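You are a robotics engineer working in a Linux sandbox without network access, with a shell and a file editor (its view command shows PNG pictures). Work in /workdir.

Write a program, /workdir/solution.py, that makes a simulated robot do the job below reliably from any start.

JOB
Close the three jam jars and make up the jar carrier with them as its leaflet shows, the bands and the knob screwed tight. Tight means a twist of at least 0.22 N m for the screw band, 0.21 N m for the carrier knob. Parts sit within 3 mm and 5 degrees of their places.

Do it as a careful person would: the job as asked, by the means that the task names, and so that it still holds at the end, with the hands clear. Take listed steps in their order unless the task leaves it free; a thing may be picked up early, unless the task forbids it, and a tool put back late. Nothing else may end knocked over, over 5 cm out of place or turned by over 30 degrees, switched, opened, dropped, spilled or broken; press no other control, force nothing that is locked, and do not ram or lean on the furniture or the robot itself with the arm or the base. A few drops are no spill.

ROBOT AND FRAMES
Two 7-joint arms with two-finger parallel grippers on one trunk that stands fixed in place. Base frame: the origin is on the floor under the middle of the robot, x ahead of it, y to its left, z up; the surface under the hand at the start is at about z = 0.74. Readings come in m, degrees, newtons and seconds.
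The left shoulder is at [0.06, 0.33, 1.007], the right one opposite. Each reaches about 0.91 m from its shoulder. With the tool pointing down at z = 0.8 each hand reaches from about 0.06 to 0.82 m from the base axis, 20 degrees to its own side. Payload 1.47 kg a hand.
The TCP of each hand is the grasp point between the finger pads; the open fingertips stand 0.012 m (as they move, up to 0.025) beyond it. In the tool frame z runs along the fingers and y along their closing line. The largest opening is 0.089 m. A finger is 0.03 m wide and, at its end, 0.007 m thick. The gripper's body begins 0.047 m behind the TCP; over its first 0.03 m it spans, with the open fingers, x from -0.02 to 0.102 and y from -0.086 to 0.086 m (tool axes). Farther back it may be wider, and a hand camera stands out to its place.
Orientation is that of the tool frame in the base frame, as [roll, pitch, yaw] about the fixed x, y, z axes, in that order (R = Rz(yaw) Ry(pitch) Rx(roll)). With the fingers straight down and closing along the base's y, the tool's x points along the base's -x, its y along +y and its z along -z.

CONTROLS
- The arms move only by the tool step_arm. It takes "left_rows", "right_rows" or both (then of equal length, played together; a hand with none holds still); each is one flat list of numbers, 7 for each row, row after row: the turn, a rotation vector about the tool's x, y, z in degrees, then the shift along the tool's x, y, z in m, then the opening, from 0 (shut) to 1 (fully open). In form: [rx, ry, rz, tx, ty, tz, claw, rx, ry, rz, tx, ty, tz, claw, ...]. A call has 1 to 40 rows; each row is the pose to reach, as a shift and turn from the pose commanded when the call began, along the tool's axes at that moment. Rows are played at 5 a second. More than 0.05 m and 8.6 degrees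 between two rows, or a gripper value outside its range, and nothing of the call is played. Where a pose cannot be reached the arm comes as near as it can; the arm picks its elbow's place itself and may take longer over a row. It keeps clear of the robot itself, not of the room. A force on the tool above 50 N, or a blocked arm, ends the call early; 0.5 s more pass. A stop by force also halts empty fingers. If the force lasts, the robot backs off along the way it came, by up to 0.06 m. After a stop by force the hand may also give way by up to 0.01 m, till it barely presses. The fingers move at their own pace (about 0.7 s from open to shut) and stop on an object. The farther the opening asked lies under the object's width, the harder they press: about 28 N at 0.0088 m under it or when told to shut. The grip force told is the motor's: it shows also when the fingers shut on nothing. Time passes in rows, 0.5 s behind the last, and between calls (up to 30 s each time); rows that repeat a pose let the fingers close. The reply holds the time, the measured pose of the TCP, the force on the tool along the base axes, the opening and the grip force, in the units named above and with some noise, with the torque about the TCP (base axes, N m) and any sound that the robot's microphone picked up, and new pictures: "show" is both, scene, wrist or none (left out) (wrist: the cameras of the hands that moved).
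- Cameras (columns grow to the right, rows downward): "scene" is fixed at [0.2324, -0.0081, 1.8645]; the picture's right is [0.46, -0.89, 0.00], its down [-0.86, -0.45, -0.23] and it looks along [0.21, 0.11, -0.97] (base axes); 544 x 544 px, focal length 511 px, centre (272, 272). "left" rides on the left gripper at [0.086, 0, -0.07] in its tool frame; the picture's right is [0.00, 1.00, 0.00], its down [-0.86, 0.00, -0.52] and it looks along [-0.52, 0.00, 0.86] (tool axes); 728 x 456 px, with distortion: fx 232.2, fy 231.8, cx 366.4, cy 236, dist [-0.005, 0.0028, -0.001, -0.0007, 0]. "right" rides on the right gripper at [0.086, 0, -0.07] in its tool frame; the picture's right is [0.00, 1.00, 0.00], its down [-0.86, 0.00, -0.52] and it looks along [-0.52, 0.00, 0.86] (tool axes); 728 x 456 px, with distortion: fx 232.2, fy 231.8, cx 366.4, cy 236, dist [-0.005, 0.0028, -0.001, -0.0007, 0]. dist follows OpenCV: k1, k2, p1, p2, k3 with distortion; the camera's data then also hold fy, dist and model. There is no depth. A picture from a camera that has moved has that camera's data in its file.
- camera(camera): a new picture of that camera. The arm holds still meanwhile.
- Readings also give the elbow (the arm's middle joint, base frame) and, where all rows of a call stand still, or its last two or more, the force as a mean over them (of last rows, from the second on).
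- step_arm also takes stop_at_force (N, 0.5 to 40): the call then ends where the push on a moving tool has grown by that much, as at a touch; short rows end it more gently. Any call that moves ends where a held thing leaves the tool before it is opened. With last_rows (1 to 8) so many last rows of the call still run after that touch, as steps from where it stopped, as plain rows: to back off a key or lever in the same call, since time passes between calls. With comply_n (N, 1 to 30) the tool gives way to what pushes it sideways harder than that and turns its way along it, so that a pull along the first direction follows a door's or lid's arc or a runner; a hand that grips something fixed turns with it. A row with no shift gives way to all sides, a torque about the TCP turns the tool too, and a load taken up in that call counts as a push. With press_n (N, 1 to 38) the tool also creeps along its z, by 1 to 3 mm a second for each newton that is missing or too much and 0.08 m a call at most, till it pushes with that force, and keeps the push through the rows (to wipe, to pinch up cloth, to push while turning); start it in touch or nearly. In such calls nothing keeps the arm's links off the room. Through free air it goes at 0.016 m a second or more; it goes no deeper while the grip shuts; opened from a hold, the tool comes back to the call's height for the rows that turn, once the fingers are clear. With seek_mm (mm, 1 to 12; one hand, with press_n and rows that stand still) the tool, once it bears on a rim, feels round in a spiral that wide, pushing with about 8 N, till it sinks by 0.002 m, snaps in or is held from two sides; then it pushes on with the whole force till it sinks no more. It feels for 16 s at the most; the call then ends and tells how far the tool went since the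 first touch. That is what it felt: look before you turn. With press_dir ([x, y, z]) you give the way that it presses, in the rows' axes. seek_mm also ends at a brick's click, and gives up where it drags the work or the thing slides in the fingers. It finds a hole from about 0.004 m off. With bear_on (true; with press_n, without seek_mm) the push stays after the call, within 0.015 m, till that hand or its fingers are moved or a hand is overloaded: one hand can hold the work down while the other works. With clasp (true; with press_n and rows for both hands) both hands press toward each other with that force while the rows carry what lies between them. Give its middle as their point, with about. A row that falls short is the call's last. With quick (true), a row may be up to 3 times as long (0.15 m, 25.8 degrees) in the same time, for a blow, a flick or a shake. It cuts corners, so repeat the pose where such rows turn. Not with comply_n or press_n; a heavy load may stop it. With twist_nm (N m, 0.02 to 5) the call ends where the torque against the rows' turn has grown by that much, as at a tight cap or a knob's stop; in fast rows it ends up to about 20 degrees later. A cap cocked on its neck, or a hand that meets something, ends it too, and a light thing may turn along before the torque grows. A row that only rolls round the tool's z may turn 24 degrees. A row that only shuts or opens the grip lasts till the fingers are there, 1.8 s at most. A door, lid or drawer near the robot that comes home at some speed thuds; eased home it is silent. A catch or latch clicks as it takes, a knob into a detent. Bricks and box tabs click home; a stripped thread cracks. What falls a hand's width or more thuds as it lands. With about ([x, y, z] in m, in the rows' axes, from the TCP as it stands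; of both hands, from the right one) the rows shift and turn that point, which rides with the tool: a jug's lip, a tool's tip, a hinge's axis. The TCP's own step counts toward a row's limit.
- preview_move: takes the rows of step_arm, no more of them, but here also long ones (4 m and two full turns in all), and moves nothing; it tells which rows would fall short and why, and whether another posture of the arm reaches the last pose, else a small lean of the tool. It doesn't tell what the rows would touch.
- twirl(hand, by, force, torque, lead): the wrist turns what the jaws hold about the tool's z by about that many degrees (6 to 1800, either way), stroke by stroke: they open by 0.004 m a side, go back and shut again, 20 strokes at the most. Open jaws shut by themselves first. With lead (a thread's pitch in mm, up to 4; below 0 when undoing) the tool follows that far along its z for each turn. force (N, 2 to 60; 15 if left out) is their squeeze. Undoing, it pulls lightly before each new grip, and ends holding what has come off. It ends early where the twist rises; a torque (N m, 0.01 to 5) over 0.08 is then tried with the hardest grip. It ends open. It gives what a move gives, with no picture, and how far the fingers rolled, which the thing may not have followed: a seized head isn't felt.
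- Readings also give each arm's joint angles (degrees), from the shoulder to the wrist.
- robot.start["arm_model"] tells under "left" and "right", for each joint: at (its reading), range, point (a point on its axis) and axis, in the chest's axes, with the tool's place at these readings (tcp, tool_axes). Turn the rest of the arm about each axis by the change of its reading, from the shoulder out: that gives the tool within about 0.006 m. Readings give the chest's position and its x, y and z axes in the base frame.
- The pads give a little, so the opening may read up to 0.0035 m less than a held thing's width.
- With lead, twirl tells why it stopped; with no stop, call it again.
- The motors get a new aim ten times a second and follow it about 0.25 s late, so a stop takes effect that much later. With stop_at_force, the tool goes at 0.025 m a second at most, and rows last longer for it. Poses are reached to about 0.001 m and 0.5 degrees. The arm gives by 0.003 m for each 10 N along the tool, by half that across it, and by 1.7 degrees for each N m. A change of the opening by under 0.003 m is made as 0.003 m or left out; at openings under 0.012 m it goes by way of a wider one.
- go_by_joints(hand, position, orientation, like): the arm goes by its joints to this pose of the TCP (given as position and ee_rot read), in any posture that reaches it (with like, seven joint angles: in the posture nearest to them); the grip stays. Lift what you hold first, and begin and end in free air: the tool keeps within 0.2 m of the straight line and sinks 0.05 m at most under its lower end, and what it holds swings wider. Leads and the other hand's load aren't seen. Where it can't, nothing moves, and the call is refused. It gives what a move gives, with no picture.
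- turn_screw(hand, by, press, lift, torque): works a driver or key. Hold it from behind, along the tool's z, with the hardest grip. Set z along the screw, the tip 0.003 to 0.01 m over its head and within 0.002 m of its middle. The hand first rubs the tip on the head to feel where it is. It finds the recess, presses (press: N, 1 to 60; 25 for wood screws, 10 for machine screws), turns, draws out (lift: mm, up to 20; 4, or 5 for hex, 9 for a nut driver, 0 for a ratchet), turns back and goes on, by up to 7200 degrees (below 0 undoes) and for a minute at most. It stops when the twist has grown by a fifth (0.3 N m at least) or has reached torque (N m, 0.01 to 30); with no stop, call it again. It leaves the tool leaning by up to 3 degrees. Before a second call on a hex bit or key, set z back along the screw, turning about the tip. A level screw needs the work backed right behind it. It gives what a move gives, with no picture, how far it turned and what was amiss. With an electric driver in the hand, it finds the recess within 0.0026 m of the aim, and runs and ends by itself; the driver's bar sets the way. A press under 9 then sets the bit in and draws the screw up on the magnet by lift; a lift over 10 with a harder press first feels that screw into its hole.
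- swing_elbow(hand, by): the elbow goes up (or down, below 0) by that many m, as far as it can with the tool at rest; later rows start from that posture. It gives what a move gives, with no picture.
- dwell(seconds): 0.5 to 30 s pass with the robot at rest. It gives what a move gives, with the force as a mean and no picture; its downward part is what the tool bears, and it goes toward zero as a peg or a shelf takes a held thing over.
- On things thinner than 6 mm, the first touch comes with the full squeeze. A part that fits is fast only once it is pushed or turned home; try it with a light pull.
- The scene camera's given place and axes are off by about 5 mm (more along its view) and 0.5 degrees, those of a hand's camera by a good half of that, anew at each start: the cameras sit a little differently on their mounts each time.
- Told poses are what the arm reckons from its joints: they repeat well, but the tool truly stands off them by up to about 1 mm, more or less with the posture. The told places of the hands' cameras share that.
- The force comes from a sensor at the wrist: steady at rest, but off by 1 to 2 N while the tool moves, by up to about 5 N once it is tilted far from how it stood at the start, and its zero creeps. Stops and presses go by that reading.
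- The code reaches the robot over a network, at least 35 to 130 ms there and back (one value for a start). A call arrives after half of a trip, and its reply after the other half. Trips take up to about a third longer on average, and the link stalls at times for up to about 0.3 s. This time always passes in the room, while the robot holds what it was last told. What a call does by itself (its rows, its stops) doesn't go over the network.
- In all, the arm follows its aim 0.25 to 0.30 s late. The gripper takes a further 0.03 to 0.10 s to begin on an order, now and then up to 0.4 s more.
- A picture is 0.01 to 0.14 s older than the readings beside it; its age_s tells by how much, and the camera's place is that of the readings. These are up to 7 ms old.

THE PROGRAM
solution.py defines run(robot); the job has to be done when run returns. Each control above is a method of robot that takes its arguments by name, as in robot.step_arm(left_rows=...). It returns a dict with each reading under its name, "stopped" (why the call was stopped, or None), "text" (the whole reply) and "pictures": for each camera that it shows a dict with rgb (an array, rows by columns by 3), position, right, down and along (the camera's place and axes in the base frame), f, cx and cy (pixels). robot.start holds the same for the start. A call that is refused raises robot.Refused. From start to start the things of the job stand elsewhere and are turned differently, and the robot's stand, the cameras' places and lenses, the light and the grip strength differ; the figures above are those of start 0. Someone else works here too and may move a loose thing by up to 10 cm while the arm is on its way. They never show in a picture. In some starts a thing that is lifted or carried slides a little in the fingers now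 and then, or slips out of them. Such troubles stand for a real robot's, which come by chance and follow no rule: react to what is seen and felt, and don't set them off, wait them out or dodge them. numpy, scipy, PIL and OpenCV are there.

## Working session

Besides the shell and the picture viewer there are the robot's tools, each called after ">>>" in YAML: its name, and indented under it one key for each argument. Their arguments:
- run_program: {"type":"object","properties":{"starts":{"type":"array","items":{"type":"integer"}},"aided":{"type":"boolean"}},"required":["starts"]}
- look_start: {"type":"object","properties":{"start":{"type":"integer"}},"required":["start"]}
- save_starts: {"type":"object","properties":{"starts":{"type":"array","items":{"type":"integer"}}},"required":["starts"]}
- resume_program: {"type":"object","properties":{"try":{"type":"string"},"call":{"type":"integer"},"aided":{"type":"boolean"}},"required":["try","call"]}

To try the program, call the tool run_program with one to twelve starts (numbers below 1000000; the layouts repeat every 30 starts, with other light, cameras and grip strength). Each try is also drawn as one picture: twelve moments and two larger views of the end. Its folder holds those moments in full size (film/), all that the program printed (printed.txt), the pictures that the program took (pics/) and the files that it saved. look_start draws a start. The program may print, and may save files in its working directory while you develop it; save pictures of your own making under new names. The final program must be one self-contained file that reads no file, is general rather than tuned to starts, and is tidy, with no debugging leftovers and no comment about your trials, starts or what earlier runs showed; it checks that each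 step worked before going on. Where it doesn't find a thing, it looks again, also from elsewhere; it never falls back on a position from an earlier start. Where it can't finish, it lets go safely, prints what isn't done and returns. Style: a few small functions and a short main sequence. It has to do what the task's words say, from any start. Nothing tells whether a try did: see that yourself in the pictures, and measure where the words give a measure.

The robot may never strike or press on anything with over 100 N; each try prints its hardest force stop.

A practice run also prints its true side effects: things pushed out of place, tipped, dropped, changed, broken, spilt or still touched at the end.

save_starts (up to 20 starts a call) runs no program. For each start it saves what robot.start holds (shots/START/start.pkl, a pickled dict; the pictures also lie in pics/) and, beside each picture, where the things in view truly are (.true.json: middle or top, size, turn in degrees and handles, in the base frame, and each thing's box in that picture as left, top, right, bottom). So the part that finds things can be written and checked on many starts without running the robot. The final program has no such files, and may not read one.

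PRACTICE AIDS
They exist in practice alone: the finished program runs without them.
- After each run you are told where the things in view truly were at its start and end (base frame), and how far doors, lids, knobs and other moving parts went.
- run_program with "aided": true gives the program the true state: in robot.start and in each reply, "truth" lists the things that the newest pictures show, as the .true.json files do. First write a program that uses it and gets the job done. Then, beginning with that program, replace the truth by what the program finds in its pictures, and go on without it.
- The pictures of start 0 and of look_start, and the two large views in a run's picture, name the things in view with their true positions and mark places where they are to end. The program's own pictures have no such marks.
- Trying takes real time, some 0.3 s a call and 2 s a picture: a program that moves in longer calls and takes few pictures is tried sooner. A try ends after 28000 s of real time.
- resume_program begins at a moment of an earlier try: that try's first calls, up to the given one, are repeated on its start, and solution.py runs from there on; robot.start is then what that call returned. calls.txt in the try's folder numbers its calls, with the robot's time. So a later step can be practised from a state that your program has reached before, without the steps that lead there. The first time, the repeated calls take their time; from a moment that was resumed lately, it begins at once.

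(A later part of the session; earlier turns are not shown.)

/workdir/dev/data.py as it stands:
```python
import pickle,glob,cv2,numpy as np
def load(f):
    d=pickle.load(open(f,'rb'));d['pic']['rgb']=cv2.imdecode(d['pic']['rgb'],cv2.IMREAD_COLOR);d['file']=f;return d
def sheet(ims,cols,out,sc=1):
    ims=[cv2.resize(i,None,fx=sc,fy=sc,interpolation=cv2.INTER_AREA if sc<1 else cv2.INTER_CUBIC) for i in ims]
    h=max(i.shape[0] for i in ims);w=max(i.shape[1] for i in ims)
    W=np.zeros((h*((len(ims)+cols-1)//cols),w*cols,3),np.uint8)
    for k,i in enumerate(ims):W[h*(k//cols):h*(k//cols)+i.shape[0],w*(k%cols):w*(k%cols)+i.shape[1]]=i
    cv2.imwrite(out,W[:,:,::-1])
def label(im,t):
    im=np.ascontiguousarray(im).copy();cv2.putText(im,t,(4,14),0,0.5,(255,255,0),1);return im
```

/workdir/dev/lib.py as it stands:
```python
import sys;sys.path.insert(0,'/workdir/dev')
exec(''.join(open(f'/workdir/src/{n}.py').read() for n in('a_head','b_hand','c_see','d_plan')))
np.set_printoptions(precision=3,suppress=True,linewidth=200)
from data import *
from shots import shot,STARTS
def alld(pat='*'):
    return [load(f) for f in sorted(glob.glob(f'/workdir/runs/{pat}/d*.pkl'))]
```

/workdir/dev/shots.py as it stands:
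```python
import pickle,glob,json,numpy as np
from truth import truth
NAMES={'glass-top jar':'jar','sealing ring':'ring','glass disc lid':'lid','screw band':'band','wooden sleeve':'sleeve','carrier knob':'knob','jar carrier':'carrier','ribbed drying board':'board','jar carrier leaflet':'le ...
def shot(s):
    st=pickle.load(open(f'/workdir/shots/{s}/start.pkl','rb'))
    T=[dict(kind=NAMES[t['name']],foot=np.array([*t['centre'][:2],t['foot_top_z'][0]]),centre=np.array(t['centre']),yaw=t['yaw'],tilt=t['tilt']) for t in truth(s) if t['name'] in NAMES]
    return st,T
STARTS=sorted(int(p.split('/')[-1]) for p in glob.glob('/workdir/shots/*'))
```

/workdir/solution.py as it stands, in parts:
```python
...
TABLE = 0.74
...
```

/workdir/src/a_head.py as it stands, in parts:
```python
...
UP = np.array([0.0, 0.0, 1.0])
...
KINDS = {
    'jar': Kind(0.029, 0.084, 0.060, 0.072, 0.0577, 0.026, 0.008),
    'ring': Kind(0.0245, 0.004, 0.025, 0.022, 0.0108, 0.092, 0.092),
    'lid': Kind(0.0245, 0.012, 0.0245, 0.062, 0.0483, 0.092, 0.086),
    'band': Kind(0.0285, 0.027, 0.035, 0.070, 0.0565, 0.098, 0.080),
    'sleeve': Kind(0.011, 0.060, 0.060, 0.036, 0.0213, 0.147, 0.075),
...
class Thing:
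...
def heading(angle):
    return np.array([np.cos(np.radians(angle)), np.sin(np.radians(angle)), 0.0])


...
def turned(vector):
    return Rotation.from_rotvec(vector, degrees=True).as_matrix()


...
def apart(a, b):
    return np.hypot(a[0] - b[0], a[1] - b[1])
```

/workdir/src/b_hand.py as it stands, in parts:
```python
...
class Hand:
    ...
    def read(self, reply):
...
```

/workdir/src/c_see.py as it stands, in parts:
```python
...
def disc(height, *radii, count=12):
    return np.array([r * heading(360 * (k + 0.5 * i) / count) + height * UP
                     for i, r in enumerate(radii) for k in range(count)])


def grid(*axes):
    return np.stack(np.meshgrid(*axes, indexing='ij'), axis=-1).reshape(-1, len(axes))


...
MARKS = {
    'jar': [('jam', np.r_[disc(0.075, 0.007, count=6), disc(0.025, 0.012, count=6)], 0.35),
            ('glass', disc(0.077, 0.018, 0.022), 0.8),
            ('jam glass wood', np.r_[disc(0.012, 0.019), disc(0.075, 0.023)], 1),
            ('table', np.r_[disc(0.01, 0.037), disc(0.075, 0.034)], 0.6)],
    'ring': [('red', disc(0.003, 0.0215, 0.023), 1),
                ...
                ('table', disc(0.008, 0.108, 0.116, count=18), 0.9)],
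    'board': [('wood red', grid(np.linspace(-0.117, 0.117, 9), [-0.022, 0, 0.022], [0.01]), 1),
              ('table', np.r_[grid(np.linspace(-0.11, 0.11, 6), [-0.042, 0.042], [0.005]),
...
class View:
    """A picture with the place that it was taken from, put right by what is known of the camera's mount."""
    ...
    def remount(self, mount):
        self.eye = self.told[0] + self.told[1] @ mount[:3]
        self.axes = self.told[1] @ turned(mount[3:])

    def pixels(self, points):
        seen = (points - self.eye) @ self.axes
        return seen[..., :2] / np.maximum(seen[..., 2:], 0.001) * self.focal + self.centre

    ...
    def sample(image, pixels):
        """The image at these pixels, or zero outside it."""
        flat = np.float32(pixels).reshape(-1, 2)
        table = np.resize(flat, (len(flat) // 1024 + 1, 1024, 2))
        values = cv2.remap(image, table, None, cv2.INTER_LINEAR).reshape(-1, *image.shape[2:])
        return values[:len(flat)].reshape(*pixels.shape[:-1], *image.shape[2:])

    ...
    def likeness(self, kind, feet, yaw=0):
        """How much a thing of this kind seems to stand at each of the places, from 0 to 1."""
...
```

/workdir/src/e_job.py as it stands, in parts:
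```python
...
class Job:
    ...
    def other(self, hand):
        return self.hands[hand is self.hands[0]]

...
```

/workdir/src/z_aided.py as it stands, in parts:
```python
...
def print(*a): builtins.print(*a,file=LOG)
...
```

```bash
cd /workdir; cat > src/c_fit.py <<'E'


# Edges of the parts, as circles: radius, height, and 1 where only the half that faces the camera shows, -1 the other.
EDGES = {
    'jar': [(0.0148, 0.084, 0), (0.018, 0.084, 0), (0.0245, 0.074, 0)],
    'ring': [(0.0245, 0.004, -1), (0.0245, 0.0, 1), (0.02, 0.004, 1), (0.02, 0.0, -1)],
    'lid': [(0.0245, 0.012, 0)],
    'band': [(0.0285, 0.027, 0), (0.017, 0.027, 0)],
    'sleeve': [(0.011, 0.06, 0), (0.005, 0.06, 0)],
    'knob': [(0.0135, 0.03, 0), (0.016, 0.027, -1)],
    'carrier': [(0.1, 0.008, 0)],
    'pocket': [(0.034, 0.026, 0), (0.0305, 0.026, 0)],
}


def outline(view, kind, foot, frame=np.eye(3)):
    """Points on the edges of a thing that show in the view, each with the way out from it."""
    points = []
    for radius, height, side in EDGES[kind]:
        outward = disc(0, 1, count=int(24 + 600 * radius)) @ frame.T
        circle = foot + radius * outward + height * frame[:, 2]
        facing = np.sum(outward * (view.eye - circle), axis=1)
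        points.append(np.stack([circle, outward], axis=1)[side * facing >= 0])
    return np.concatenate(points)


def across(view, edges, axis):
    """The direction in the picture that crosses each edge."""
    along = view.pixels(edges[:, 0] + 0.001 * np.cross(axis, edges[:, 1])) - view.pixels(edges[:, 0])
    return along[:, ::-1] * [1, -1] / np.linalg.norm(along, axis=1, keepdims=True)


def contrast(view, pixels, normals):
    step = view.sample(view.smooth, pixels + 0.7 * normals) - view.sample(view.smooth, pixels - 0.7 * normals)
    tint = step - step.mean(axis=-1, keepdims=True)
    inside = ((pixels > 4) & (pixels < np.array(view.smooth.shape[1::-1]) - 5)).all(axis=-1)
    return np.linalg.norm(step + 2 * tint, axis=-1) * inside


def trace(view, pixels, normals):
    """The nearest sharp edge across each pixel, and whether there is one."""
    steps = np.linspace(-2.5, 2.5, 51)
    profile = contrast(view, pixels[:, None] + steps[:, None] * normals[:, None], normals[:, None])
    peak = (profile * np.exp(-steps ** 2 / 18)).argmax(axis=1)
    near = abs(steps - steps[peak][:, None]) < 1
    weight = np.maximum(profile - 0.8 * profile[np.arange(len(peak)), peak][:, None], 0) * near + 1e-9
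    offset = weight @ steps / weight.sum(axis=1)
    return pixels + offset[:, None] * normals, (profile.max(axis=1) > 0.05) & (abs(offset) < 2)


def displaced(points, pivot, changes):
    """The points after each of the changes, given as a shift and a turn about the pivot."""
    return (points - pivot) @ turned(changes[..., 3:]).swapaxes(-1, -2) + pivot + changes[..., None, :3]


def fit_edges(view, edges, pivot, freedoms, axis=UP):
    """Lays edges onto the picture. A freedom is the largest change of one kind that may be needed.

    Tells the change, and the share of the edges that the picture bears out."""
    freedoms, points, normals = np.array(freedoms), edges[:, 0], across(view, edges, axis)
    swept = np.linalg.norm(view.pixels(displaced(points, pivot, 0.01 * freedoms)) - view.pixels(points), axis=-1)
    tried = grid(*(np.linspace(-1, 1, 2 * int(s * 100 / 1.5) + 3) for s in swept.mean(axis=1)))
    strength = contrast(view, view.pixels(displaced(points[::2], pivot, tried @ freedoms)), normals[::2])
    amounts = tried[(strength / (strength + 0.15)).mean(axis=1).argmax()]

    def misses(amounts):
        return np.sum((view.pixels(displaced(points, pivot, amounts @ freedoms)) - found) * normals, axis=1) * sharp

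    for _ in range(3):
        found, sharp = trace(view, view.pixels(displaced(points, pivot, amounts @ freedoms)), normals)
        amounts = least_squares(misses, amounts, loss='cauchy', f_scale=0.5).x
    return amounts @ freedoms, np.mean(sharp & (abs(misses(amounts)) < 0.7))


def sideways(span):
    return [[span, 0, 0, 0, 0, 0], [0, span, 0, 0, 0, 0]]


def calibrate(views, things):
    """The error in a hand camera's mount, from how the things shift between its views."""
    mount, shifts = np.zeros(6), np.zeros((len(things), 3))
    for span in (0.012, 0.003):
        sightings = []
        for view, (k, thing) in product(views, enumerate(things)):
            view.remount(mount)
            foot = thing.foot + shifts[k]
            if view.likeness(thing.kind, foot + grid(*[np.linspace(-span, span, 7)] * 2, [0])).max() > 0.7:
                edges = outline(view, thing.kind, foot)
                change, share = fit_edges(view, edges, foot, sideways(span))
                normals = across(view, edges, UP)
                found, sharp = trace(view, view.pixels(edges[:, 0] + change[:3]), normals)
                if share > 0.5:
                    sightings.append((view, k, edges[sharp, 0] - shifts[k], found[sharp], normals[sharp]))

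        def misses(unknown):
            for view in views:
                view.remount(unknown[:6] * [0.001, 0.001, 0.001, 0.1, 0.1, 0.1])
            moved = np.c_[unknown[6:].reshape(-1, 2) / 1000, np.zeros(len(things))]
            return np.concatenate([unknown / 10, *(np.sum((view.pixels(points + moved[k]) - found) * normals, axis=1)
                                                   for view, k, points, found, normals in sightings)])

        unknown = least_squares(misses, np.zeros(6 + 2 * len(things)), loss='soft_l1', f_scale=0.5).x
        mount = unknown[:6] * [0.001, 0.001, 0.001, 0.1, 0.1, 0.1]
        shifts[:, :2] = unknown[6:].reshape(-1, 2) / 1000
        calibrate.info = len(sightings), np.median(abs(misses(unknown))), shifts
    return mount
E
sed -i "s/'c_see',/'c_see','c_fit',/" dev/lib.py
cat > dev/k1.py <<'E'
from lib import *
import time
M={}
for r in sorted(glob.glob('runs/01[56]*')):
    D=alld(r[5:])
    for h in('left','right'):
        C=[d for d in D if d['tag']=='calib' and d['cam']==h]
        if not C: continue
        T={(t['kind'],*t['foot']):t for d in C for t in d['truth']}
        kinds=sys.argv[1].split(',')
        th=[Thing(t['kind'],t['foot']) for t in T.values() if t['kind'] in kinds]
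        t0=time.time();m=calibrate([View(d['pic']) for d in C],th);n,res,sh=calibrate.info
        sh=sh[abs(sh).sum(1)>0]*1000
        M[r,h]=m;print(r[9:],h,(m[:3]*1000).round(1),m[3:].round(2),n,round(res,2),'shift',np.median(sh,0)[:2].round(1),sh.std(0)[:2].round(1),round(time.time()-t0,1))
pickle.dump(M,open('dev/mounts.pkl','wb'))
E
python dev/k1.py carrier,band,lid,ring
```

```text
start0 left [ 1.5  0.4 -5.2] [-0.39 -0.41  0.16] 26 0.24 shift [ 1.2 -0.7] [0.5 0.9] 0.7
start0 right [ 0.9  2.  -4.7] [-0.15 -0.15 -0.05] 26 0.27 shift [ 0.4 -0.7] [0.6 0.6] 0.7
start31 left [ 1.7  2.3 -3.4] [-0.21 -0.02  0.22] 24 0.21 shift [0.3 0. ] [0.4 1.3] 0.7
start31 right [ 3.8  0.6 -6.8] [ 0.17  0.21 -0.06] 27 0.22 shift [ 1.8 -0.7] [0.4 0.9] 0.7
start33 left [ 0.2  1.2 -1.6] [-0.14 -0.14  0.11] 22 0.38 shift [ 0.  -0.2] [0.5 0.8] 0.6
start33 right [ 6.5 -1.5 -2.5] [ 0.08 -0.13  0.26] 23 0.27 shift [-0.4  0.1] [0.4 0.8] 0.6
start34 left [-1.2  0.3 -1.2] [-0.12 -0.19  0.27] 22 0.3 shift [-1.1 -0.3] [0.7 1.3] 0.6
start34 right [ 4.2 -1.2  3.7] [-0.08  0.22  0.  ] 23 0.27 shift [0.  0.3] [0.8 0.8] 0.7
start35 left [0.9 2.  0.1] [-0.17 -0.23 -0.05] 23 0.3 shift [ 0.1 -0.7] [0.7 1.4] 0.6
start35 right [ 1.5 -0.5  0. ] [ 0.01 -0.12 -0.16] 27 0.21 shift [ 0.3 -0.4] [0.5 1.2] 0.6
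start36 left [ 3.1 -1.2  1. ] [-0.21  0.13  0.1 ] 23 0.23 shift [ 0.7 -0.8] [0.5 1.1] 0.6
start36 right [ 1.8 -0.6 -4.5] [-0.09 -0.1  -0.19] 25 0.25 shift [1.1 0.4] [0.6 1.1] 0.6
start37 left [ 3.1  0.6 -4.9] [-0.24 -0.36  0.02] 22 0.26 shift [-0.  -0.2] [0.5 1.3] 0.5
start37 right [0.4 3.2 1. ] [ 0.03 -0.1  -0.01] 28 0.21 shift [-0.4 -0.3] [0.6 0.9] 0.7
```

```bash
cd /workdir; cat > dev/rh.py <<'E'
from lib import *
M=pickle.load(open('dev/mounts.pkl','rb'))
D=[d for d in alld() if d['cam']!='scene' and ('runs/'+d['file'].split('/')[3],d['cam']) in M and d['tag']!='survey']
RNG={'jar':(0.012,0.032,0.06,0.09),'ring':(0.015,0.029,-0.006,0.01),'lid':(0.018,0.03,-0.005,0.018),'band':(0.013,0.032,0.015,0.033),'sleeve':(0.002,0.014,0.05,0.068),'knob':(0.008,0.02,0.012,0.036),'pocket':(0.025,0.04,0.002,0.032),'carrier':(0.094,0.106,-0.004,0.016)}
ims=[]
for kind,(r0,r1,h0,h1) in RNG.items():
    rs=np.arange(r0,r1,0.0002);hs=np.arange(h1,h0,-0.0002);acc=np.zeros((2,len(hs),len(rs)));n=0
    for d in D:
        if kind in('pocket','carrier'):
            if d['tag']!='calib':continue
        elif d['tag']=='seat' and kind!='jar':continue
        v=None
        for t in d['truth']:
            if t['kind']!=(kind if kind!='pocket' else 'carrier') or t['tilt']>1: continue
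            if kind not in('pocket','carrier') and (np.linalg.norm(t['foot']+[0,0,h1]-d['pic']['position'])>0.27 or t['foot'][2]>0.76): continue
            if kind=='jar' and any(u['kind'] in('ring','lid') and apart(u['foot'],t['foot'])<0.01 for u in d['truth']):continue
            v=v or View(d['pic'],M['runs/'+d['file'].split('/')[3],d['cam']])
            uv=v.pixels(t['foot']+[0,0,h1])
            if not(60<uv[0]<660 and 40<uv[1]<240):continue
            ch,sh=fit_edges(v,outline(v,t['kind'],t['foot']),t['foot'],sideways(0.003))
            foot=t['foot']+ch[:3]
            for f in ([foot] if kind!='pocket' else [foot+0.062*heading(t['yaw']+30+120*k) for k in range(3)]):
                out=disc(0,1,count=24);ed=np.stack([f+out*(r0+r1)/2+UP*h1,out],1);nn=across(v,ed,UP)
                P=f+out*rs[None,:,None,None]+UP*hs[:,None,None,None]
                c=contrast(v,v.pixels(P),nn);c=c/(c+0.3)
                face=(out*(v.eye-f)).sum(1)>0
                acc[0]+=c[...,face].mean(-1);acc[1]+=c[...,~face].mean(-1);n+=1
            if n>60:break
        if n>60:break
    acc/=n;row=[]
    for a in(acc[0],acc[1],acc.mean(0)):
        im=cv2.applyColorMap(np.uint8(np.clip((a-a.min())/(a.max()-a.min()),0,1)*255),cv2.COLORMAP_TURBO)[:,:,::-1]
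        row.append(label(cv2.resize(im,None,fx=2,fy=2),kind))
    ims+=row
    a=acc.mean(0);pk=np.argwhere((a==cv2.dilate(a,np.ones((9,7))))&(a>0.6*a.max()))
    print(kind,n,[(round(rs[j]*1000,1).item(),round(hs[i]*1000,1).item(),round(acc[0,i,j],2).item(),round(acc[1,i,j],2).item()) for i,j in pk][:9])
sheet(ims,6,'t.png')
E
python dev/rh.py
```

```text
jar 61 [(15.2, 84.0, 0.73, 0.63), (17.0, 77.6, 0.39, 0.6), (13.4, 74.0, 0.52, 0.4), (24.6, 74.0, 0.54, 0.47), (19.0, 73.8, 0.46, 0.53), (15.2, 69.6, 0.43, 0.47), (25.0, 63.2, 0.56, 0.36)]
ring 43 [(21.6, 8.4, 0.5, 0.58), (25.4, 2.2, 0.66, 0.67), (19.2, 1.8, 0.66, 0.72), (23.0, -3.8, 0.58, 0.56)]
lid 36 [(24.0, 12.0, 0.46, 0.47)]
band 37 [(17.0, 27.2, 0.79, 0.8), (28.8, 27.2, 0.7, 0.64)]
sleeve 32 [(2.0, 63.2, 0.36, 0.6), (11.2, 60.2, 0.56, 0.59), (4.2, 58.6, 0.78, 0.74)]
knob 18 [(12.8, 31.8, 0.36, 0.49), (15.8, 26.8, 0.46, 0.58), (16.6, 19.2, 0.45, 0.39)]
pocket 63 [(32.2, 30.6, 0.39, 0.38), (34.4, 28.0, 0.39, 0.41), (30.6, 24.0, 0.42, 0.47), (25.4, 19.4, 0.27, 0.3), (34.6, 12.0, 0.33, 0.36), (29.8, 10.2, 0.37, 0.31), (34.2, 8.4, 0.34, 0.36), (28.2, 2.8, 0.33, 0.29), (33.2, 2.6, 0.34, 0.34)]
carrier 56 [(100.0, 8.0, 0.52, 0.4)]
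```

View /workdir/t.png

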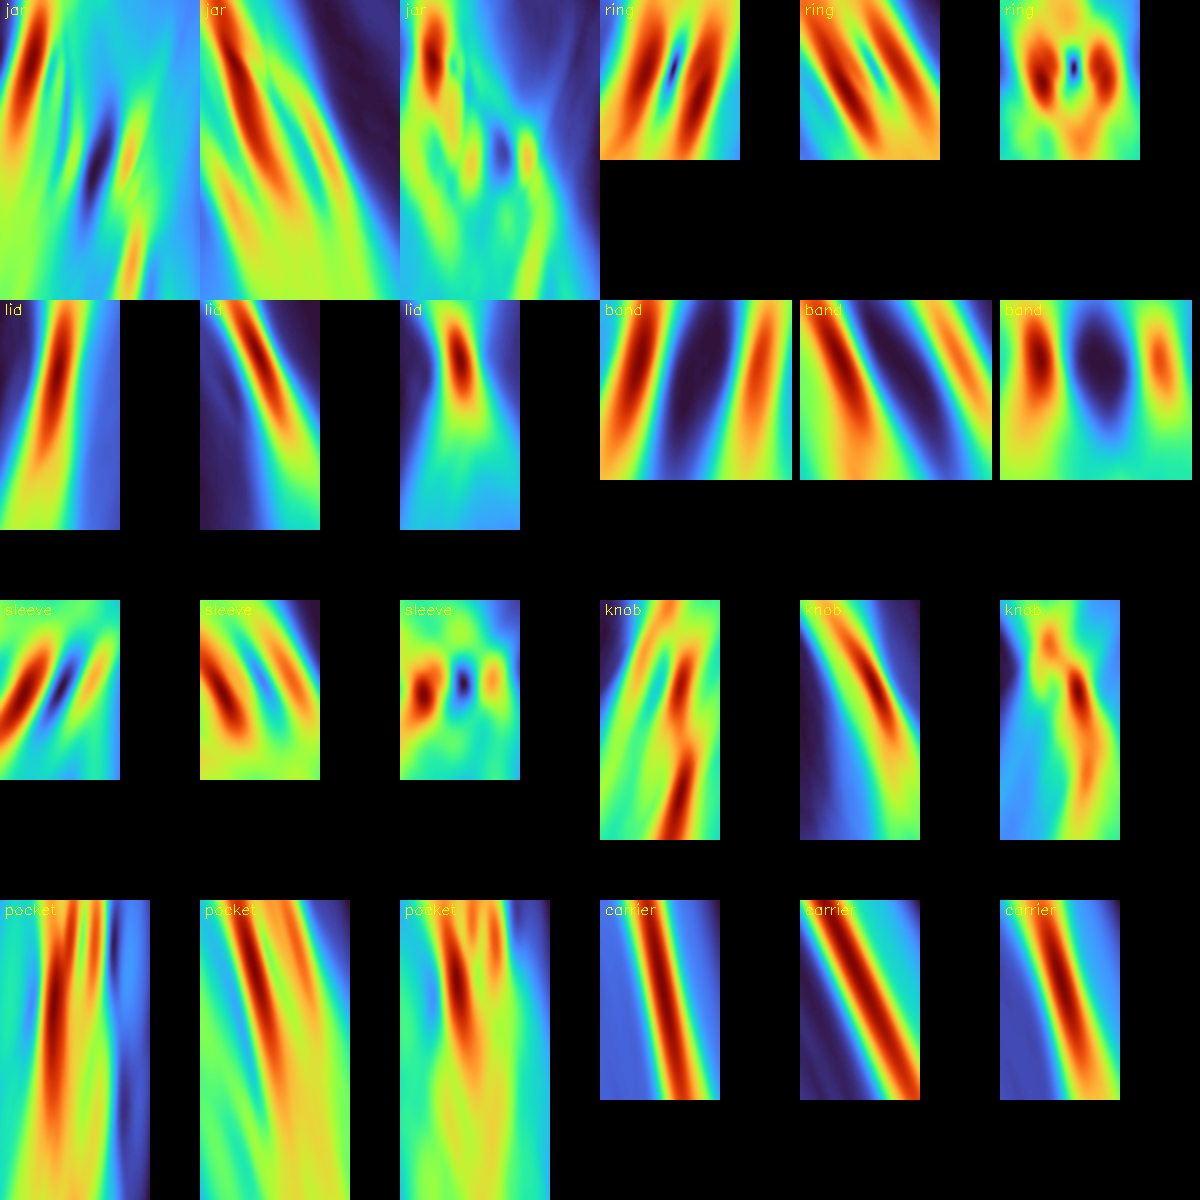

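```bash
cd /workdir; python - <<'E'
s=open('src/c_fit.py').read()
a=s.index("EDGES = {");b=s.index("def outline")
s=s[:a]+"""EDGES = {
    'jar': [(0.0152, 0.084, 0), (0.0246, 0.074, 0), (0.019, 0.074, 1)],
    'ring': [(0.0248, 0.004, -1), (0.0248, 0.0005, 1), (0.0196, 0.004, 1), (0.0196, 0.0005, -1)],
    'lid': [(0.024, 0.012, 0)],
    'band': [(0.0287, 0.027, 0), (0.017, 0.027, 0)],
    'sleeve': [(0.0111, 0.06, 0), (0.0043, 0.0586, 0)],
    'knob': [(0.0128, 0.0305, 0), (0.0158, 0.0268, -1), (0.016, 0.019, 1)],
    'carrier': [(0.1, 0.008, 0)],
    'pocket': [(0.0344, 0.027, 0), (0.0306, 0.024, 0)],
}


"""+s[b:]
open('src/c_fit.py','w').write(s)
E
python dev/k1.py carrier,band,lid,ring,jar | cut -c1-100
cat > dev/e1.py <<'E'
from lib import *
M=pickle.load(open('dev/mounts.pkl','rb'))
D=[d for d in alld() if d['cam']!='scene' and ('runs/'+d['file'].split('/')[3],d['cam']) in M]
R={};rng=np.random.default_rng(0)
for d in D:
    if d['tag'] not in('locate','seat'):continue
    k=d['kind'];c=[t for t in d['truth'] if t['kind']==k]
    if not c:continue
    t=min(c,key=lambda t:np.linalg.norm(t['foot']-d['guess']))
    if t['tilt']>2 or (k!='carrier' and apart(t['foot'],d['guess'])>0.02):continue
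    v=View(d['pic'],M['runs/'+d['file'].split('/')[3],d['cam']])
    g=t['foot']+np.r_[rng.uniform(-.008,.008,2),0]
    ch,sh=fit_edges(v,outline(v,k,g),g,sideways(0.012))
    e=(g+ch[:3]-t['foot'])@d['frame']*1000
    R.setdefault((k,d['tag'],bool(t['foot'][2]>0.76)),[]).append([*e[:2],sh])
    if np.hypot(*e[:2])>2.2 or sh<0.35:print('  ',d['file'][18:],k,d['tag'],e[:2].round(1),round(sh,2))
for k in sorted(R):
    a=np.array(R[k]);print(k,len(a),'med',np.median(a[:,:2],0).round(1),'sd',(1.48*np.median(abs(a[:,:2]-np.median(a[:,:2],0)),0)).round(1),'share',np.percentile(a[:,2],[0,10,50]).round(2))
E
python dev/e1.py
```

```text
start0 left [ 1.6  0.5 -4.9] [-0.35 -0.41  0.13] 29 0.19 shift [ 1.1 -0.5] [0.6 0.8] 1.0
start0 right [ 0.8  1.6 -4.2] [-0.18 -0.17  0.03] 31 0.26 shift [ 0.9 -0.6] [0.9 0.5] 1.1
start31 left [ 1.7  2.6 -3.1] [-0.12 -0.03  0.25] 30 0.23 shift [-0.1  0.4] [0.5 1.1] 1.1
start31 right [ 3.7  0.5 -6.6] [ 0.17  0.22 -0.06] 29 0.21 shift [ 1.6 -0.5] [0.9 0.9] 1.0
start33 left [ 0.1  1.4 -1.7] [-0.11 -0.13  0.1 ] 27 0.31 shift [-0.1 -0.2] [0.5 1. ] 0.9
start33 right [ 6.7 -1.5 -2.2] [ 0.1  -0.16  0.23] 28 0.26 shift [-0.3  0.2] [0.4 0.9] 1.0
start34 left [-1.1  0.  -1.2] [-0.16 -0.29  0.41] 24 0.28 shift [-1.1  0. ] [0.7 1. ] 0.9
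start34 right [ 4.3 -1.2  3.8] [-0.08  0.18  0.06] 27 0.29 shift [0.1 0.7] [1.  0.8] 1.0
start35 left [0.9 2.  0.2] [-0.16 -0.22 -0.08] 25 0.32 shift [0.2 0.3] [0.9 1.3] 0.9
start35 right [ 1.7 -0.2  0.2] [ 0.07 -0.14 -0.17] 30 0.21 shift [ 0.3 -0. ] [0.7 1.2] 0.8
start36 left [ 3.  -1.   1.2] [-0.16  0.14  0.1 ] 28 0.24 shift [ 0.7 -0.2] [0.5 1. ] 0.9
start36 right [ 1.7 -0.7 -4.3] [-0.09 -0.1  -0.19] 29 0.27 shift [1.2 0.6] [0.7 1.1] 0.9
start37 left [ 3.   1.  -4.5] [-0.16 -0.38  0.11] 29 0.24 shift [-0.4  0.1] [0.5 0.9] 1.0
start37 right [0.4 3.1 1.2] [ 0.05 -0.12  0.01] 33 0.2 shift [-0.4  0. ] [0.7 0.8] 1.0
   start0/d052.pkl lid seat [2.1 1. ] 0.87
   start36/d048.pkl lid locate [ 2.4 -0.6] 0.76
('band', 'locate', False) 18 med [-0.1  0.1] sd [0.6 0.3] share [0.84 0.93 1.  ]
('band', 'locate', True) 51 med [0.3 0.1] sd [0.7 0.4] share [0.43 0.6  0.69]
('carrier', 'seat', False) 47 med [-0.1  0.1] sd [0.7 0.5] share [0.49 0.52 0.68]
('jar', 'locate', False) 44 med [-0.4  0.1] sd [0.5 0.5] share [0.73 0.8  0.91]
('jar', 'seat', False) 18 med [-0.1  0.3] sd [0.3 0.3] share [0.62 0.63 0.69]
('knob', 'locate', False) 7 med [-0.7  0.1] sd [0.6 0.3] share [0.53 0.53 0.56]
('knob', 'locate', True) 9 med [-0.7  0.1] sd [1.2 0.5] share [0.48 0.48 0.56]
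('lid', 'locate', False) 18 med [0.7 0.3] sd [0.6 0.5] share [0.68 0.79 0.88]
('lid', 'locate', True) 18 med [0.7 0. ] sd [0.9 0.4] share [0.55 0.59 0.67]
('lid', 'seat', True) 17 med [0.7 0.1] sd [0.4 0.4] share [0.71 0.73 0.87]
('ring', 'locate', False) 20 med [-0.1 -0. ] sd [0.5 0.5] share [0.86 0.9  0.93]
('ring', 'locate', True) 17 med [-0.5  0.3] sd [0.6 0.9] share [0.53 0.59 0.64]
('ring', 'seat', True) 16 med [0.2 0.3] sd [0.9 0.6] share [0.45 0.46 0.62]
('sleeve', 'locate', False) 5 med [-0.4  0. ] sd [0.3 0.5] share [0.95 0.95 0.96]
('sleeve', 'locate', True) 5 med [-0.4  0.1] sd [0.6 0.3] share [0.52 0.52 0.62]
('sleeve', 'seat', True) 5 med [-0.1  0.1] sd [0.3 0.1] share [0.5  0.5  0.54]
```

```bash
cd /workdir; cat > dev/k2.py <<'E'
from lib import *
for r in sorted(glob.glob('runs/01[56]*'))[:5]:
    D=alld(r[5:])
    for h in('left','right'):
        C=[d for d in D if d['tag']=='calib' and d['cam']==h]
        T={(t['kind'],*t['foot']):t for d in C for t in d['truth']}
        th=[Thing(t['kind'],t['foot']) for t in T.values() if t['kind'] in 'carrier,band,lid,ring,jar'.split(',')]
        c=[t for t in th if t.kind=='carrier'][0].foot
        m=calibrate([View(d['pic']) for d in C],th);n,res,sh=calibrate.info
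        ok=abs(sh).sum(1)>1e-6;P=np.array([t.foot-c for t in th])[ok,:2];S=sh[ok,:2]*1000
        A=np.zeros((len(P),2,4));A[:,0,0]=A[:,1,1]=1;A[:,:,2]=P;A[:,0,3]=-P[:,1];A[:,1,3]=P[:,0]
        x=np.linalg.lstsq(A.reshape(-1,4),S.ravel(),rcond=None)[0]
        print(r[9:],h,'shift',x[:2].round(1),'scale ppt',x[2].round(1),'rot deg',(x[3]*0.0573).round(2),'res',(S.ravel()-A.reshape(-1,4)@x).std().round(2))
E
python dev/k2.py
```

```text
start0 left shift [ 1.  -0.4] scale ppt 2.6 rot deg 0.04 res 0.54
start0 right shift [ 0.6 -0.5] scale ppt 0.5 rot deg -0.17 res 0.48
start31 left shift [-0.1  0.2] scale ppt 3.7 rot deg 0.04 res 0.5
start31 right shift [ 1.4 -0.6] scale ppt 3.0 rot deg 0.12 res 0.59
start33 left shift [0.3 0.3] scale ppt 2.6 rot deg 0.08 res 0.51
start33 right shift [-0.1  0.5] scale ppt 1.9 rot deg 0.02 res 0.6
start34 left shift [-1.   0.1] scale ppt 3.0 rot deg -0.02 res 0.6
start34 right shift [0.2 0.2] scale ppt 1.5 rot deg -0.21 res 0.48
start35 left shift [0.5 0.1] scale ppt 5.0 rot deg -0.1 res 0.55
start35 right shift [0.5 0.3] scale ppt 4.0 rot deg -0.06 res 0.58
```

```bash
cd /workdir; cat > dev/k2.py <<'E'
from lib import *
import lib
CS=[]
for r in sorted(glob.glob('runs/01[56]*')):
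    D=alld(r[5:])
    for h in('left','right'):
        C=[d for d in D if d['tag']=='calib' and d['cam']==h]
        CS.append(([View(d['pic']) for d in C],{(t['kind'],*t['foot']):t for d in C for t in d['truth']}))
def go(kinds,name=''):
    X=[]
    for V,T in CS:
        th=[Thing(t['kind'],t['foot']) for t in T.values() if t['kind'] in kinds.split(',')]
        c=[t for t in T.values() if t['kind']=='carrier'][0]['foot']
        m=calibrate(V,th);n,res,sh=calibrate.info
        ok=abs(sh).sum(1)>1e-6;P=np.array([t.foot-c for t in th])[ok,:2];S=sh[ok,:2]*1000
        A=np.zeros((len(P),2,4));A[:,0,0]=A[:,1,1]=1;A[:,:,2]=P;A[:,0,3]=-P[:,1];A[:,1,3]=P[:,0]
        x=np.linalg.lstsq(A.reshape(-1,4),S.ravel(),rcond=None)[0]
        X.append([x[2],x[3]*0.0573,(S.ravel()-A.reshape(-1,4)@x).std(),res,*(m[:3]*1000),*m[3:]])
    print(name,kinds,np.mean(X,0).round(2),np.std(X,0)[:2].round(2))
go('carrier,band,lid,ring,jar');go('band,ring,jar');go('carrier,band');go('carrier,ring');go('carrier,lid');go('carrier,jar')
EDGES['carrier']=[(0.0997,0.008,0)];go('carrier,band,ring,jar','r .0997')
EDGES['carrier']=[(0.0997,0.008,-1),(0.0997,0.004,1)];go('carrier,band,ring,jar','r .0997 side')
E
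python dev/k2.py
```

```text
 carrier,band,lid,ring,jar [ 2.77 -0.02  0.55  0.25  2.05  0.58 -1.88 -0.08 -0.11  0.07] [1.07 0.09]
 band,ring,jar [ 3.73  0.03  0.37  0.25  2.04  0.46 -1.81 -0.1  -0.1   0.04] [3.29 0.11]
 carrier,band [ 4.41 -0.05  0.26  0.23  1.96  0.72 -2.1  -0.08 -0.12  0.1 ] [2.16 0.21]
 carrier,ring [ 5.    0.04  0.21  0.22  2.05  0.36 -2.3  -0.15 -0.11  0.05] [1.42 0.12]
 carrier,lid [-2.93  0.01  0.35  0.23  1.78  1.08 -1.5   0.02 -0.06  0.06] [4.21 0.16]
 carrier,jar [ 0.79  0.07  0.25  0.23  2.14  0.8  -0.84  0.06 -0.11 -0.  ] [8.18 0.12]
r .0997 carrier,band,ring,jar [ 2.14  0.01  0.36  0.25  2.01  0.22 -1.43 -0.11 -0.1   0.06] [0.99 0.1 ]
r .0997 side carrier,band,ring,jar [ 2.14  0.01  0.36  0.25  2.01  0.22 -1.43 -0.11 -0.1   0.06] [0.99 0.1 ]
```

```bash
cd /workdir; sed -i "s/'carrier': \[(0.1, 0.008, 0)\]/'carrier': [(0.0997, 0.008, 0)]/; s/'lid': \[(0.024, 0.012, 0)\]/'lid': [(0.0241, 0.012, -1), (0.0241, 0.0105, 1)]/" src/c_fit.py; python dev/k1.py carrier,band,ring,jar >/dev/null; cat > dev/e2.py <<'E'
from lib import *
import time
M=pickle.load(open('dev/mounts.pkl','rb'))
D=[d for d in alld() if d['tag']=='held' and d['width']>0.003]
R={}
for d in D:
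    k=d['kind'];v=View(d['pic'],M['runs/'+d['file'].split('/')[3],d['cam']])
    F=d['frame'];foot=d['position']+F@d['offset'];ax=F@d['axis']
    if k=='band' and abs(np.linalg.norm(d['offset'])-0.035)>0.001 and d['axis'][2]<-0.999:k2='jarband'
    else:k2=k
    y=F[:,1];fr=np.c_[np.cross(y,ax),y,ax];top=foot+ax*KINDS[k].height
    ed=outline(v,k,foot,fr);t0=time.time()
    fre=[[*F[:,0]*.004,0,0,0],[*F[:,2]*.004,0,0,0],[*F[:,1]*.001,0,0,0]]
    if len(sys.argv)>1:fre.append([0,0,0,*y*4])
    ch,sh=fit_edges(v,ed,top,fre,ax)
    R.setdefault(k2,[]).append([*(ch[:3]@F*1000),ch[3:]@y,sh,time.time()-t0])
for k in R:
    a=np.array(R[k]);print(k,len(a),'med',np.median(a[:,:4],0).round(1),'sd',(1.48*np.median(abs(a[:,:4]-np.median(a[:,:4],0)),0)).round(1),'max',abs(a[:,:4]).max(0).round(1),'share',np.percentile(a[:,4],[0,10,50]).round(2),a[:,5].mean().round(2))
E
python dev/e2.py; python dev/e2.py 1
```

```text
jar 21 med [ 0.6 -0.  -0.5  0. ] sd [0.8 0.1 0.6 0. ] max [1.8 0.5 1.5 0. ] share [0.66 0.7  0.81] 0.01
ring 19 med [-0.3 -0.   0.   0. ] sd [1.1 0.5 1.  0. ] max [1.6 1.1 2.3 0. ] share [0.44 0.45 0.51] 0.01
lid 18 med [-0.  -0.1  1.   0. ] sd [0.7 0.3 0.6 0. ] max [1.7 0.6 1.8 0. ] share [0.66 0.68 0.79] 0.01
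band 20 med [ 0.2  0.2 -0.   0. ] sd [0.9 0.3 0.3 0. ] max [1.9 1.1 1.6 0. ] share [0.52 0.64 0.76] 0.01
jarband 32 med [0.5 0.  0.4 0. ] sd [0.6 0.2 1.6 0. ] max [2.1 0.6 6.  0. ] share [0.48 0.63 0.72] 0.01
sleeve 5 med [-0.9 -0.1  0.3  0. ] sd [0.8 0.1 0.1 0. ] max [1.4 0.5 0.6 0. ] share [0.84 0.85 0.88] 0.01
knob 6 med [-3.1 -0.3  2.5  0. ] sd [0.6 0.2 0.5 0. ] max [3.8 0.4 3.2 0. ] share [0.5  0.51 0.55] 0.01
jar 21 med [ 0.7 -0.  -0.5 -0.2] sd [0.7 0.1 0.7 0.2] max [1.7 0.5 1.4 2.7] share [0.63 0.7  0.8 ] 0.02
ring 19 med [-1.1 -0.2  0.6 -1.4] sd [1.1 0.4 1.1 1.2] max [2.2 1.4 3.3 4.5] share [0.44 0.47 0.52] 0.01
lid 18 med [-0.7 -0.1  1.7 -0.9] sd [1.  0.3 0.3 0.6] max [2.2 0.6 2.9 5.3] share [0.74 0.78 0.84] 0.01
band 20 med [ 0.3  0.2  0.  -0.1] sd [1.  0.3 0.4 0.4] max [1.6 1.1 2.3 1. ] share [0.63 0.65 0.78] 0.02
jarband 32 med [ 0.3  0.1  0.8 -0.5] sd [0.6 0.2 1.5 0.3] max [1.4 0.5 6.5 1.7] share [0.48 0.63 0.74] 0.02
sleeve 5 med [-0.7 -0.1  0.5 -0. ] sd [1.2 0.1 0.4 0.3] max [1.6 0.5 2.2 2. ] share [0.82 0.84 0.89] 0.01
knob 6 med [-3.  -0.2  2.8 -0. ] sd [0.7 0.2 0.7 0.6] max [4.8 0.4 3.5 1.1] share [0.52 0.52 0.55] 0.01
```

```bash
cd /workdir; cat > dev/o1.py <<'E'
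from lib import *
M=pickle.load(open('dev/mounts.pkl','rb'))
def overlay(v,rgb,pts,half,sc,centre=None):
    uv=v.pixels(pts);c=(uv.min(0)+uv.max(0))/2 if centre is None else v.pixels(centre)
    p=v.picture if hasattr(v,'picture') else None
    im=np.uint8(np.clip(np.exp(v.smooth)-20,0,255))
    im=np.uint8(255*(im/255)**0.6)
    A=np.array([[sc,0,half*sc-c[0]*sc],[0,sc,half*sc-c[1]*sc]],float)
    im=cv2.warpAffine(im,A,(2*half*sc,2*half*sc),flags=cv2.INTER_CUBIC)
    for q in uv: cv2.circle(im,tuple(int(x) for x in np.round(A@[*q,1])),1,(255,0,255),-1)
    return im
if __name__=='__main__':
  ims=[]
  for d in [d for d in alld() if d['tag']=='held' and d['width']>0.003 and d['kind']=='knob'][:3]:
    k=d['kind'];v=View(d['pic'],M['runs/'+d['file'].split('/')[3],d['cam']])
    F=d['frame'];foot=d['position']+F@d['offset'];ax=F@d['axis'];y=F[:,1];fr=np.c_[np.cross(y,ax),y,ax]
    ims.append(overlay(v,0,outline(v,k,foot,fr)[:,0],50,5))
  sheet(ims,3,'t.png')
E
python dev/o1.py
```

```text
(no output)
```

View /workdir/t.png

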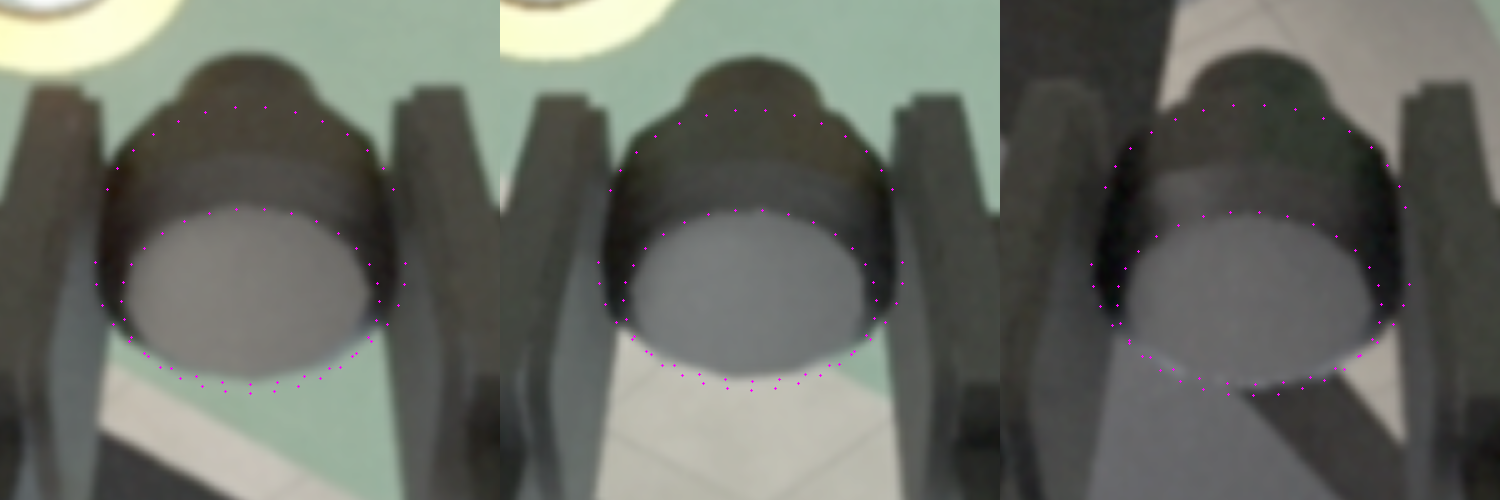

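```bash
cd /workdir; cat > dev/m1.py <<'E'
from lib import *
M=pickle.load(open('dev/mounts.pkl','rb'))
D=alld();k=sys.argv[1];EDGES[k]=eval(sys.argv[2]) if len(sys.argv)>2 else EDGES[k]
S=[]
for d in D:
    if d.get('kind')!=k or d['tag'] not in('held','locate'):continue
    v=View(d['pic'],M['runs/'+d['file'].split('/')[3],d['cam']]);F=d['frame']
    if d['tag']=='held':
        if d['width']<0.003:continue
        ax=F@d['axis'];y=F[:,1];S.append([v,d['position']+F@d['offset'],np.c_[np.cross(y,ax),y,ax],1])
    else:
        t=min([t for t in d['truth'] if t['kind']==k],key=lambda t:np.linalg.norm(t['foot']-d['guess']))
        if t['tilt']<2 and apart(t['foot'],d['guess'])<0.02 and t['foot'][2]<0.76:S.append([v,t['foot'],np.eye(3),0])
for it in range(4):
    E=list(EDGES[k]);obs=[]
    for v,foot,fr,held in S:
        ch,sh=fit_edges(v,outline(v,k,foot,fr),foot,sideways(0.002),fr[:,2])
        for i,c in enumerate(E):
            EDGES['x']=[c];ed=outline(v,'x',foot,fr);nn=across(v,ed,fr[:,2]);f,ok=trace(v,v.pixels(ed[:,0]+ch[:3]),nn)
            obs.append((v,i,ed[ok],fr[:,2],f[ok],nn[ok]))
    def res(x):
        x=x.reshape(-1,2)/1000
        return np.concatenate([*(np.sum((v.pixels(e[:,0]+x[i,0]*e[:,1]+x[i,1]*ax)-f)*n,1) for v,i,e,ax,f,n in obs),x.ravel()*1000])
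    x=least_squares(res,np.zeros(2*len(E)),loss='soft_l1',f_scale=0.7).x.reshape(-1,2)/1000
    EDGES[k]=[(round(c[0]+a,4).item(),round(c[1]+b,4).item(),c[2]) for c,(a,b) in zip(E,x)]
print(k,EDGES[k],np.median(abs(res(x.ravel()*1000))).round(2))
E
python dev/m1.py knob "[(0.0122,0.03,0),(0.0157,0.025,-1),(0.0157,0.018,1),(0.009,0.0,1)]"; for k in jar ring lid band; do python dev/m1.py $k; done;  python dev/m1.py sleeve "[(0.0111, 0.06, 0), (0.0043, 0.0586, 0),(0.011,0,1)]"
```

```text
knob [(0.0121, 0.0305, 0), (0.0153, 0.0274, -1), (0.0153, 0.0155, 1), (0.01, 0.0021, 1)] 0.54
jar [(0.0152, 0.0842, 0), (0.0247, 0.0742, 0), (0.019, 0.0741, 1)] 0.51
ring [(0.0244, 0.0043, -1), (0.0247, 0.0008, 1), (0.0198, 0.0034, 1), (0.0197, 0.0014, -1)] 0.56
lid [(0.0235, 0.0117, -1), (0.0242, 0.0098, 1)] 0.58
sleeve [(0.0111, 0.0603, 0), (0.0043, 0.059, 0), (0.0107, 0.0003, 1)] 0.47Traceback (most recent call last):
  File "/workdir/dev/m1.py", line 12, in <module>
    t=min([t for t in d['truth'] if t['kind']==k],key=lambda t:np.linalg.norm(t['foot']-d['guess']))
ValueError: min() iterable argument is empty
```

```bash
cd /workdir; mkdir -p old; cp -r src old/src_aided; cp solution.py old/solution_aided.py
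python - <<'E'
s=open('src/c_fit.py').read()
a=s.index("EDGES = {");b=s.index("def outline")
s=s[:a]+"""EDGES = {
    'jar': [(0.0152, 0.084, 0), (0.0247, 0.074, 0), (0.019, 0.074, 1)],
    'ring': [(0.0245, 0.004, -1), (0.0246, 0.0007, 1), (0.0198, 0.0036, 1), (0.0197, 0.001, -1)],
    'lid': [(0.0237, 0.012, -1), (0.0242, 0.010, 1)],
    'band': [(0.0287, 0.027, 0), (0.017, 0.027, 0)],
    'sleeve': [(0.0111, 0.06, 0), (0.0043, 0.0587, 0), (0.0108, 0, 1)],
    'knob': [(0.0121, 0.0303, 0), (0.0154, 0.027, -1), (0.0154, 0.0157, 1)],
    'carrier': [(0.0997, 0.008, 0)],
    'pocket': [(0.0344, 0.027, 0), (0.0306, 0.024, 0)],
    'mouth': [(0.0152, 0.084, 0)],
}


"""+s[b:]
s=s.replace("""        calibrate.info = len(sightings), np.median(abs(misses(unknown))), shifts
    return mount""","""        calibrate.info = len(sightings), np.median(abs(misses(unknown))), shifts
    return mount""")
s+='''

def locate(view, kind, foot, span):
    """Where a standing thing is, judged by its edges, or None if they don't show near that place."""
    change, share = fit_edges(view, outline(view, kind, foot), foot, sideways(span))
    return foot + change[:3] if share > 0.33 and abs(change).max() < 1.3 * span else None


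def spot(view, kind, foot, span):
    """Like locate, for a thing that stands free and is first picked out by its colours."""
    feet = foot + grid(*[np.linspace(-span, span, 41)] * 2, [0])
    scores = view.likeness(kind, feet)
    best = feet[scores.argmax()]
    near = (scores > 0.9 * scores.max()) & (np.linalg.norm(feet - best, axis=1) < 0.015)
    return locate(view, kind, feet[near].mean(axis=0), 0.004 + span / 20) if scores.max() > 0.4 else None
'''
open('src/c_fit.py','w').write(s)

s=open('src/c_see.py').read()
s=s.replace("""    'board': [('wood red', grid(""","""    'board': [('wood red', disc(0.01, 0.008, 0.024), 1),
              ('wood red', grid(""")
s+='''

def find(views, kind, height=0.0, yaws=(0,)):
    """The things of a kind that two or more views agree on, the surest first."""
    xs, ys = np.arange(0.22, 0.95, 0.004), np.arange(-0.65, 0.75, 0.004)
    feet = grid(xs, ys, [TABLE + height])
    colours, points, _ = MARKS[kind][0]
    hopeful = np.max([view.share(colours, feet[:, None] + points[::4]) for view in views], axis=0) > 0.3
    scores, maps = [], np.zeros((len(views), len(xs), len(ys)))
    for yaw in yaws:
        maps.reshape(len(views), -1)[:, hopeful] = [view.likeness(kind, feet[hopeful], yaw) for view in views]
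        agreed = np.sort([cv2.dilate(m, np.ones((5, 5))) for m in maps], axis=0)[-2:].mean(axis=0)
        scores.append((agreed + 0.05 * cv2.blur(np.sum(maps ** 2, axis=0), (3, 3))).ravel())
    best, things = np.max(scores, axis=0), []
    while best.max() > 0.65:
        k = best.argmax()
        things.append(Thing(kind, feet[k], yaws[np.argmax([score[k] for score in scores])]))
        things[-1].score = best[k]
        best[np.linalg.norm(feet - feet[k], axis=1) < 0.04] = 0
    return things
'''
open('src/c_see.py','w').write(s)
E
cat > dev/s2.py <<'E'
from lib import *
import time
for r in sorted(glob.glob(sys.argv[1])):
    D=[d for d in alld(r[5:]) if d['tag']=='survey'];n=[d['cam'] for d in D].index('scene')+1;D=D[:n]
    T=list({(t['kind'],*t['foot']):t for d in D for t in d['truth']}.values())
    t0=time.time();V=[View(d['pic']) for d in D];out=[]
    for k,h,yaws in(('jar',0,(0,)),('ring',0.014,(0,)),('lid',0,(0,)),('band',0,(0,)),('sleeve',0,(0,)),('knob',0,(0,)),('carrier',0,(0,)),('board',0,range(0,180,4)),('leaflet',0,range(-20,21,4))):
        F=find(V,k,h,yaws);tr=[t for t in T if t['kind']==k]
        if k=='leaflet':
            out.append(f"leaflet {F and (F[0].foot[:2],F[0].yaw,round(float(F[0].score),2))} true {tr and (tr[0]['foot'][:2]-0.0965*heading(tr[0]['yaw']+90)[:2],tr[0]['yaw']+90)}");continue
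        e=[min(apart(f.foot,t['foot']) for t in tr)*1000 for f in F]
        out.append(k+' '+' '.join(f"{f.score:.2f}/{x:.0f}" for f,x in list(zip(F,e))[:len(tr)+1])+(' MISSING' if len(F)<len(tr) else '')+(f" yaw {(F[0].yaw-tr[0]['yaw']+90)%180-90}" if k=='board' and F else ''))
    print(r,round(time.time()-t0,1),' | '.join(out))
E
python dev/s2.py 'runs/016*'
```

```text
runs/016_start31 6.8 jar 1.04/2 1.00/3 1.00/0 | ring 1.09/1 1.08/1 1.04/4 | lid 1.19/3 1.19/1 1.16/4 | band 1.13/3 1.12/2 1.12/3 | sleeve 1.07/4 | knob 1.14/4 | carrier 1.24/1 0.73/41 | board 1.17/1 0.86/39 yaw -1.0 | leaflet (array([0.832, 0.074]), -4, 0.97) true (array([0.835, 0.067]), -3.0)
runs/016_start33 7.0 jar 1.02/2 0.98/5 0.94/4 | ring 1.07/3 1.06/2 1.04/1 | lid 1.16/5 1.15/2 1.15/2 | band 1.11/1 1.08/1 1.08/1 | sleeve 1.05/7 | knob 1.06/5 | carrier 1.22/2 0.78/39 | board 1.14/3 0.85/37 yaw 0.0 | leaflet (array([0.776, 0.074]), -4, 1.0) true (array([0.774, 0.066]), -1.0)
runs/016_start34 5.8 jar 1.05/1 1.04/6 1.03/4 | ring 1.04/5 1.04/4 1.04/7 | lid 1.18/4 1.15/3 1.12/4 | band 1.10/5 1.08/6 1.06/5 | sleeve 1.05/2 | knob 1.12/2 | carrier 1.21/2 0.77/39 | board 1.16/3 0.87/37 yaw 1.0 | leaflet (array([ 0.84 , -0.006]), 0, 1.01) true (array([ 0.842, -0.01 ]), 0.0)
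runs/016_start35 6.0 jar 0.99/3 0.97/6 0.76/6 | ring 1.08/0 1.07/0 1.06/2 | lid 1.19/2 1.16/3 1.14/3 | band 1.11/5 1.05/6 1.04/4 | sleeve 0.92/2 | knob 0.70/5 | carrier 1.21/1 0.73/39 | board 1.16/4 0.85/42 yaw -2.0 | leaflet (array([0.796, 0.142]), 0, 0.96) true (array([0.792, 0.14 ]), 0.0)
runs/016_start36 6.2 jar 1.02/3 1.01/1 0.97/2 | ring 1.08/3 1.05/3 1.05/3 | lid 1.19/2 1.18/4 1.16/3 | band 1.10/3 1.09/2 1.06/3 | sleeve 1.07/1 | knob 1.14/3 | carrier 1.21/4 0.72/40 | board 1.15/3 0.85/38 yaw -2.0 | leaflet (array([0.824, 0.106]), 0, 0.96) true (array([0.83 , 0.095]), 3.0)
runs/016_start37 9.9 jar 1.01/3 0.99/2 0.99/3 | ring 1.02/1 1.01/4 1.01/4 | lid 1.15/1 1.15/2 1.14/4 | band 1.11/1 1.10/1 1.07/4 | sleeve 1.00/2 | knob 1.09/2 | carrier 1.23/3 0.76/38 | board 0.98/4 0.75/39 yaw -2.0 | leaflet (array([ 0.844, -0.026]), 0, 0.87) true []
```

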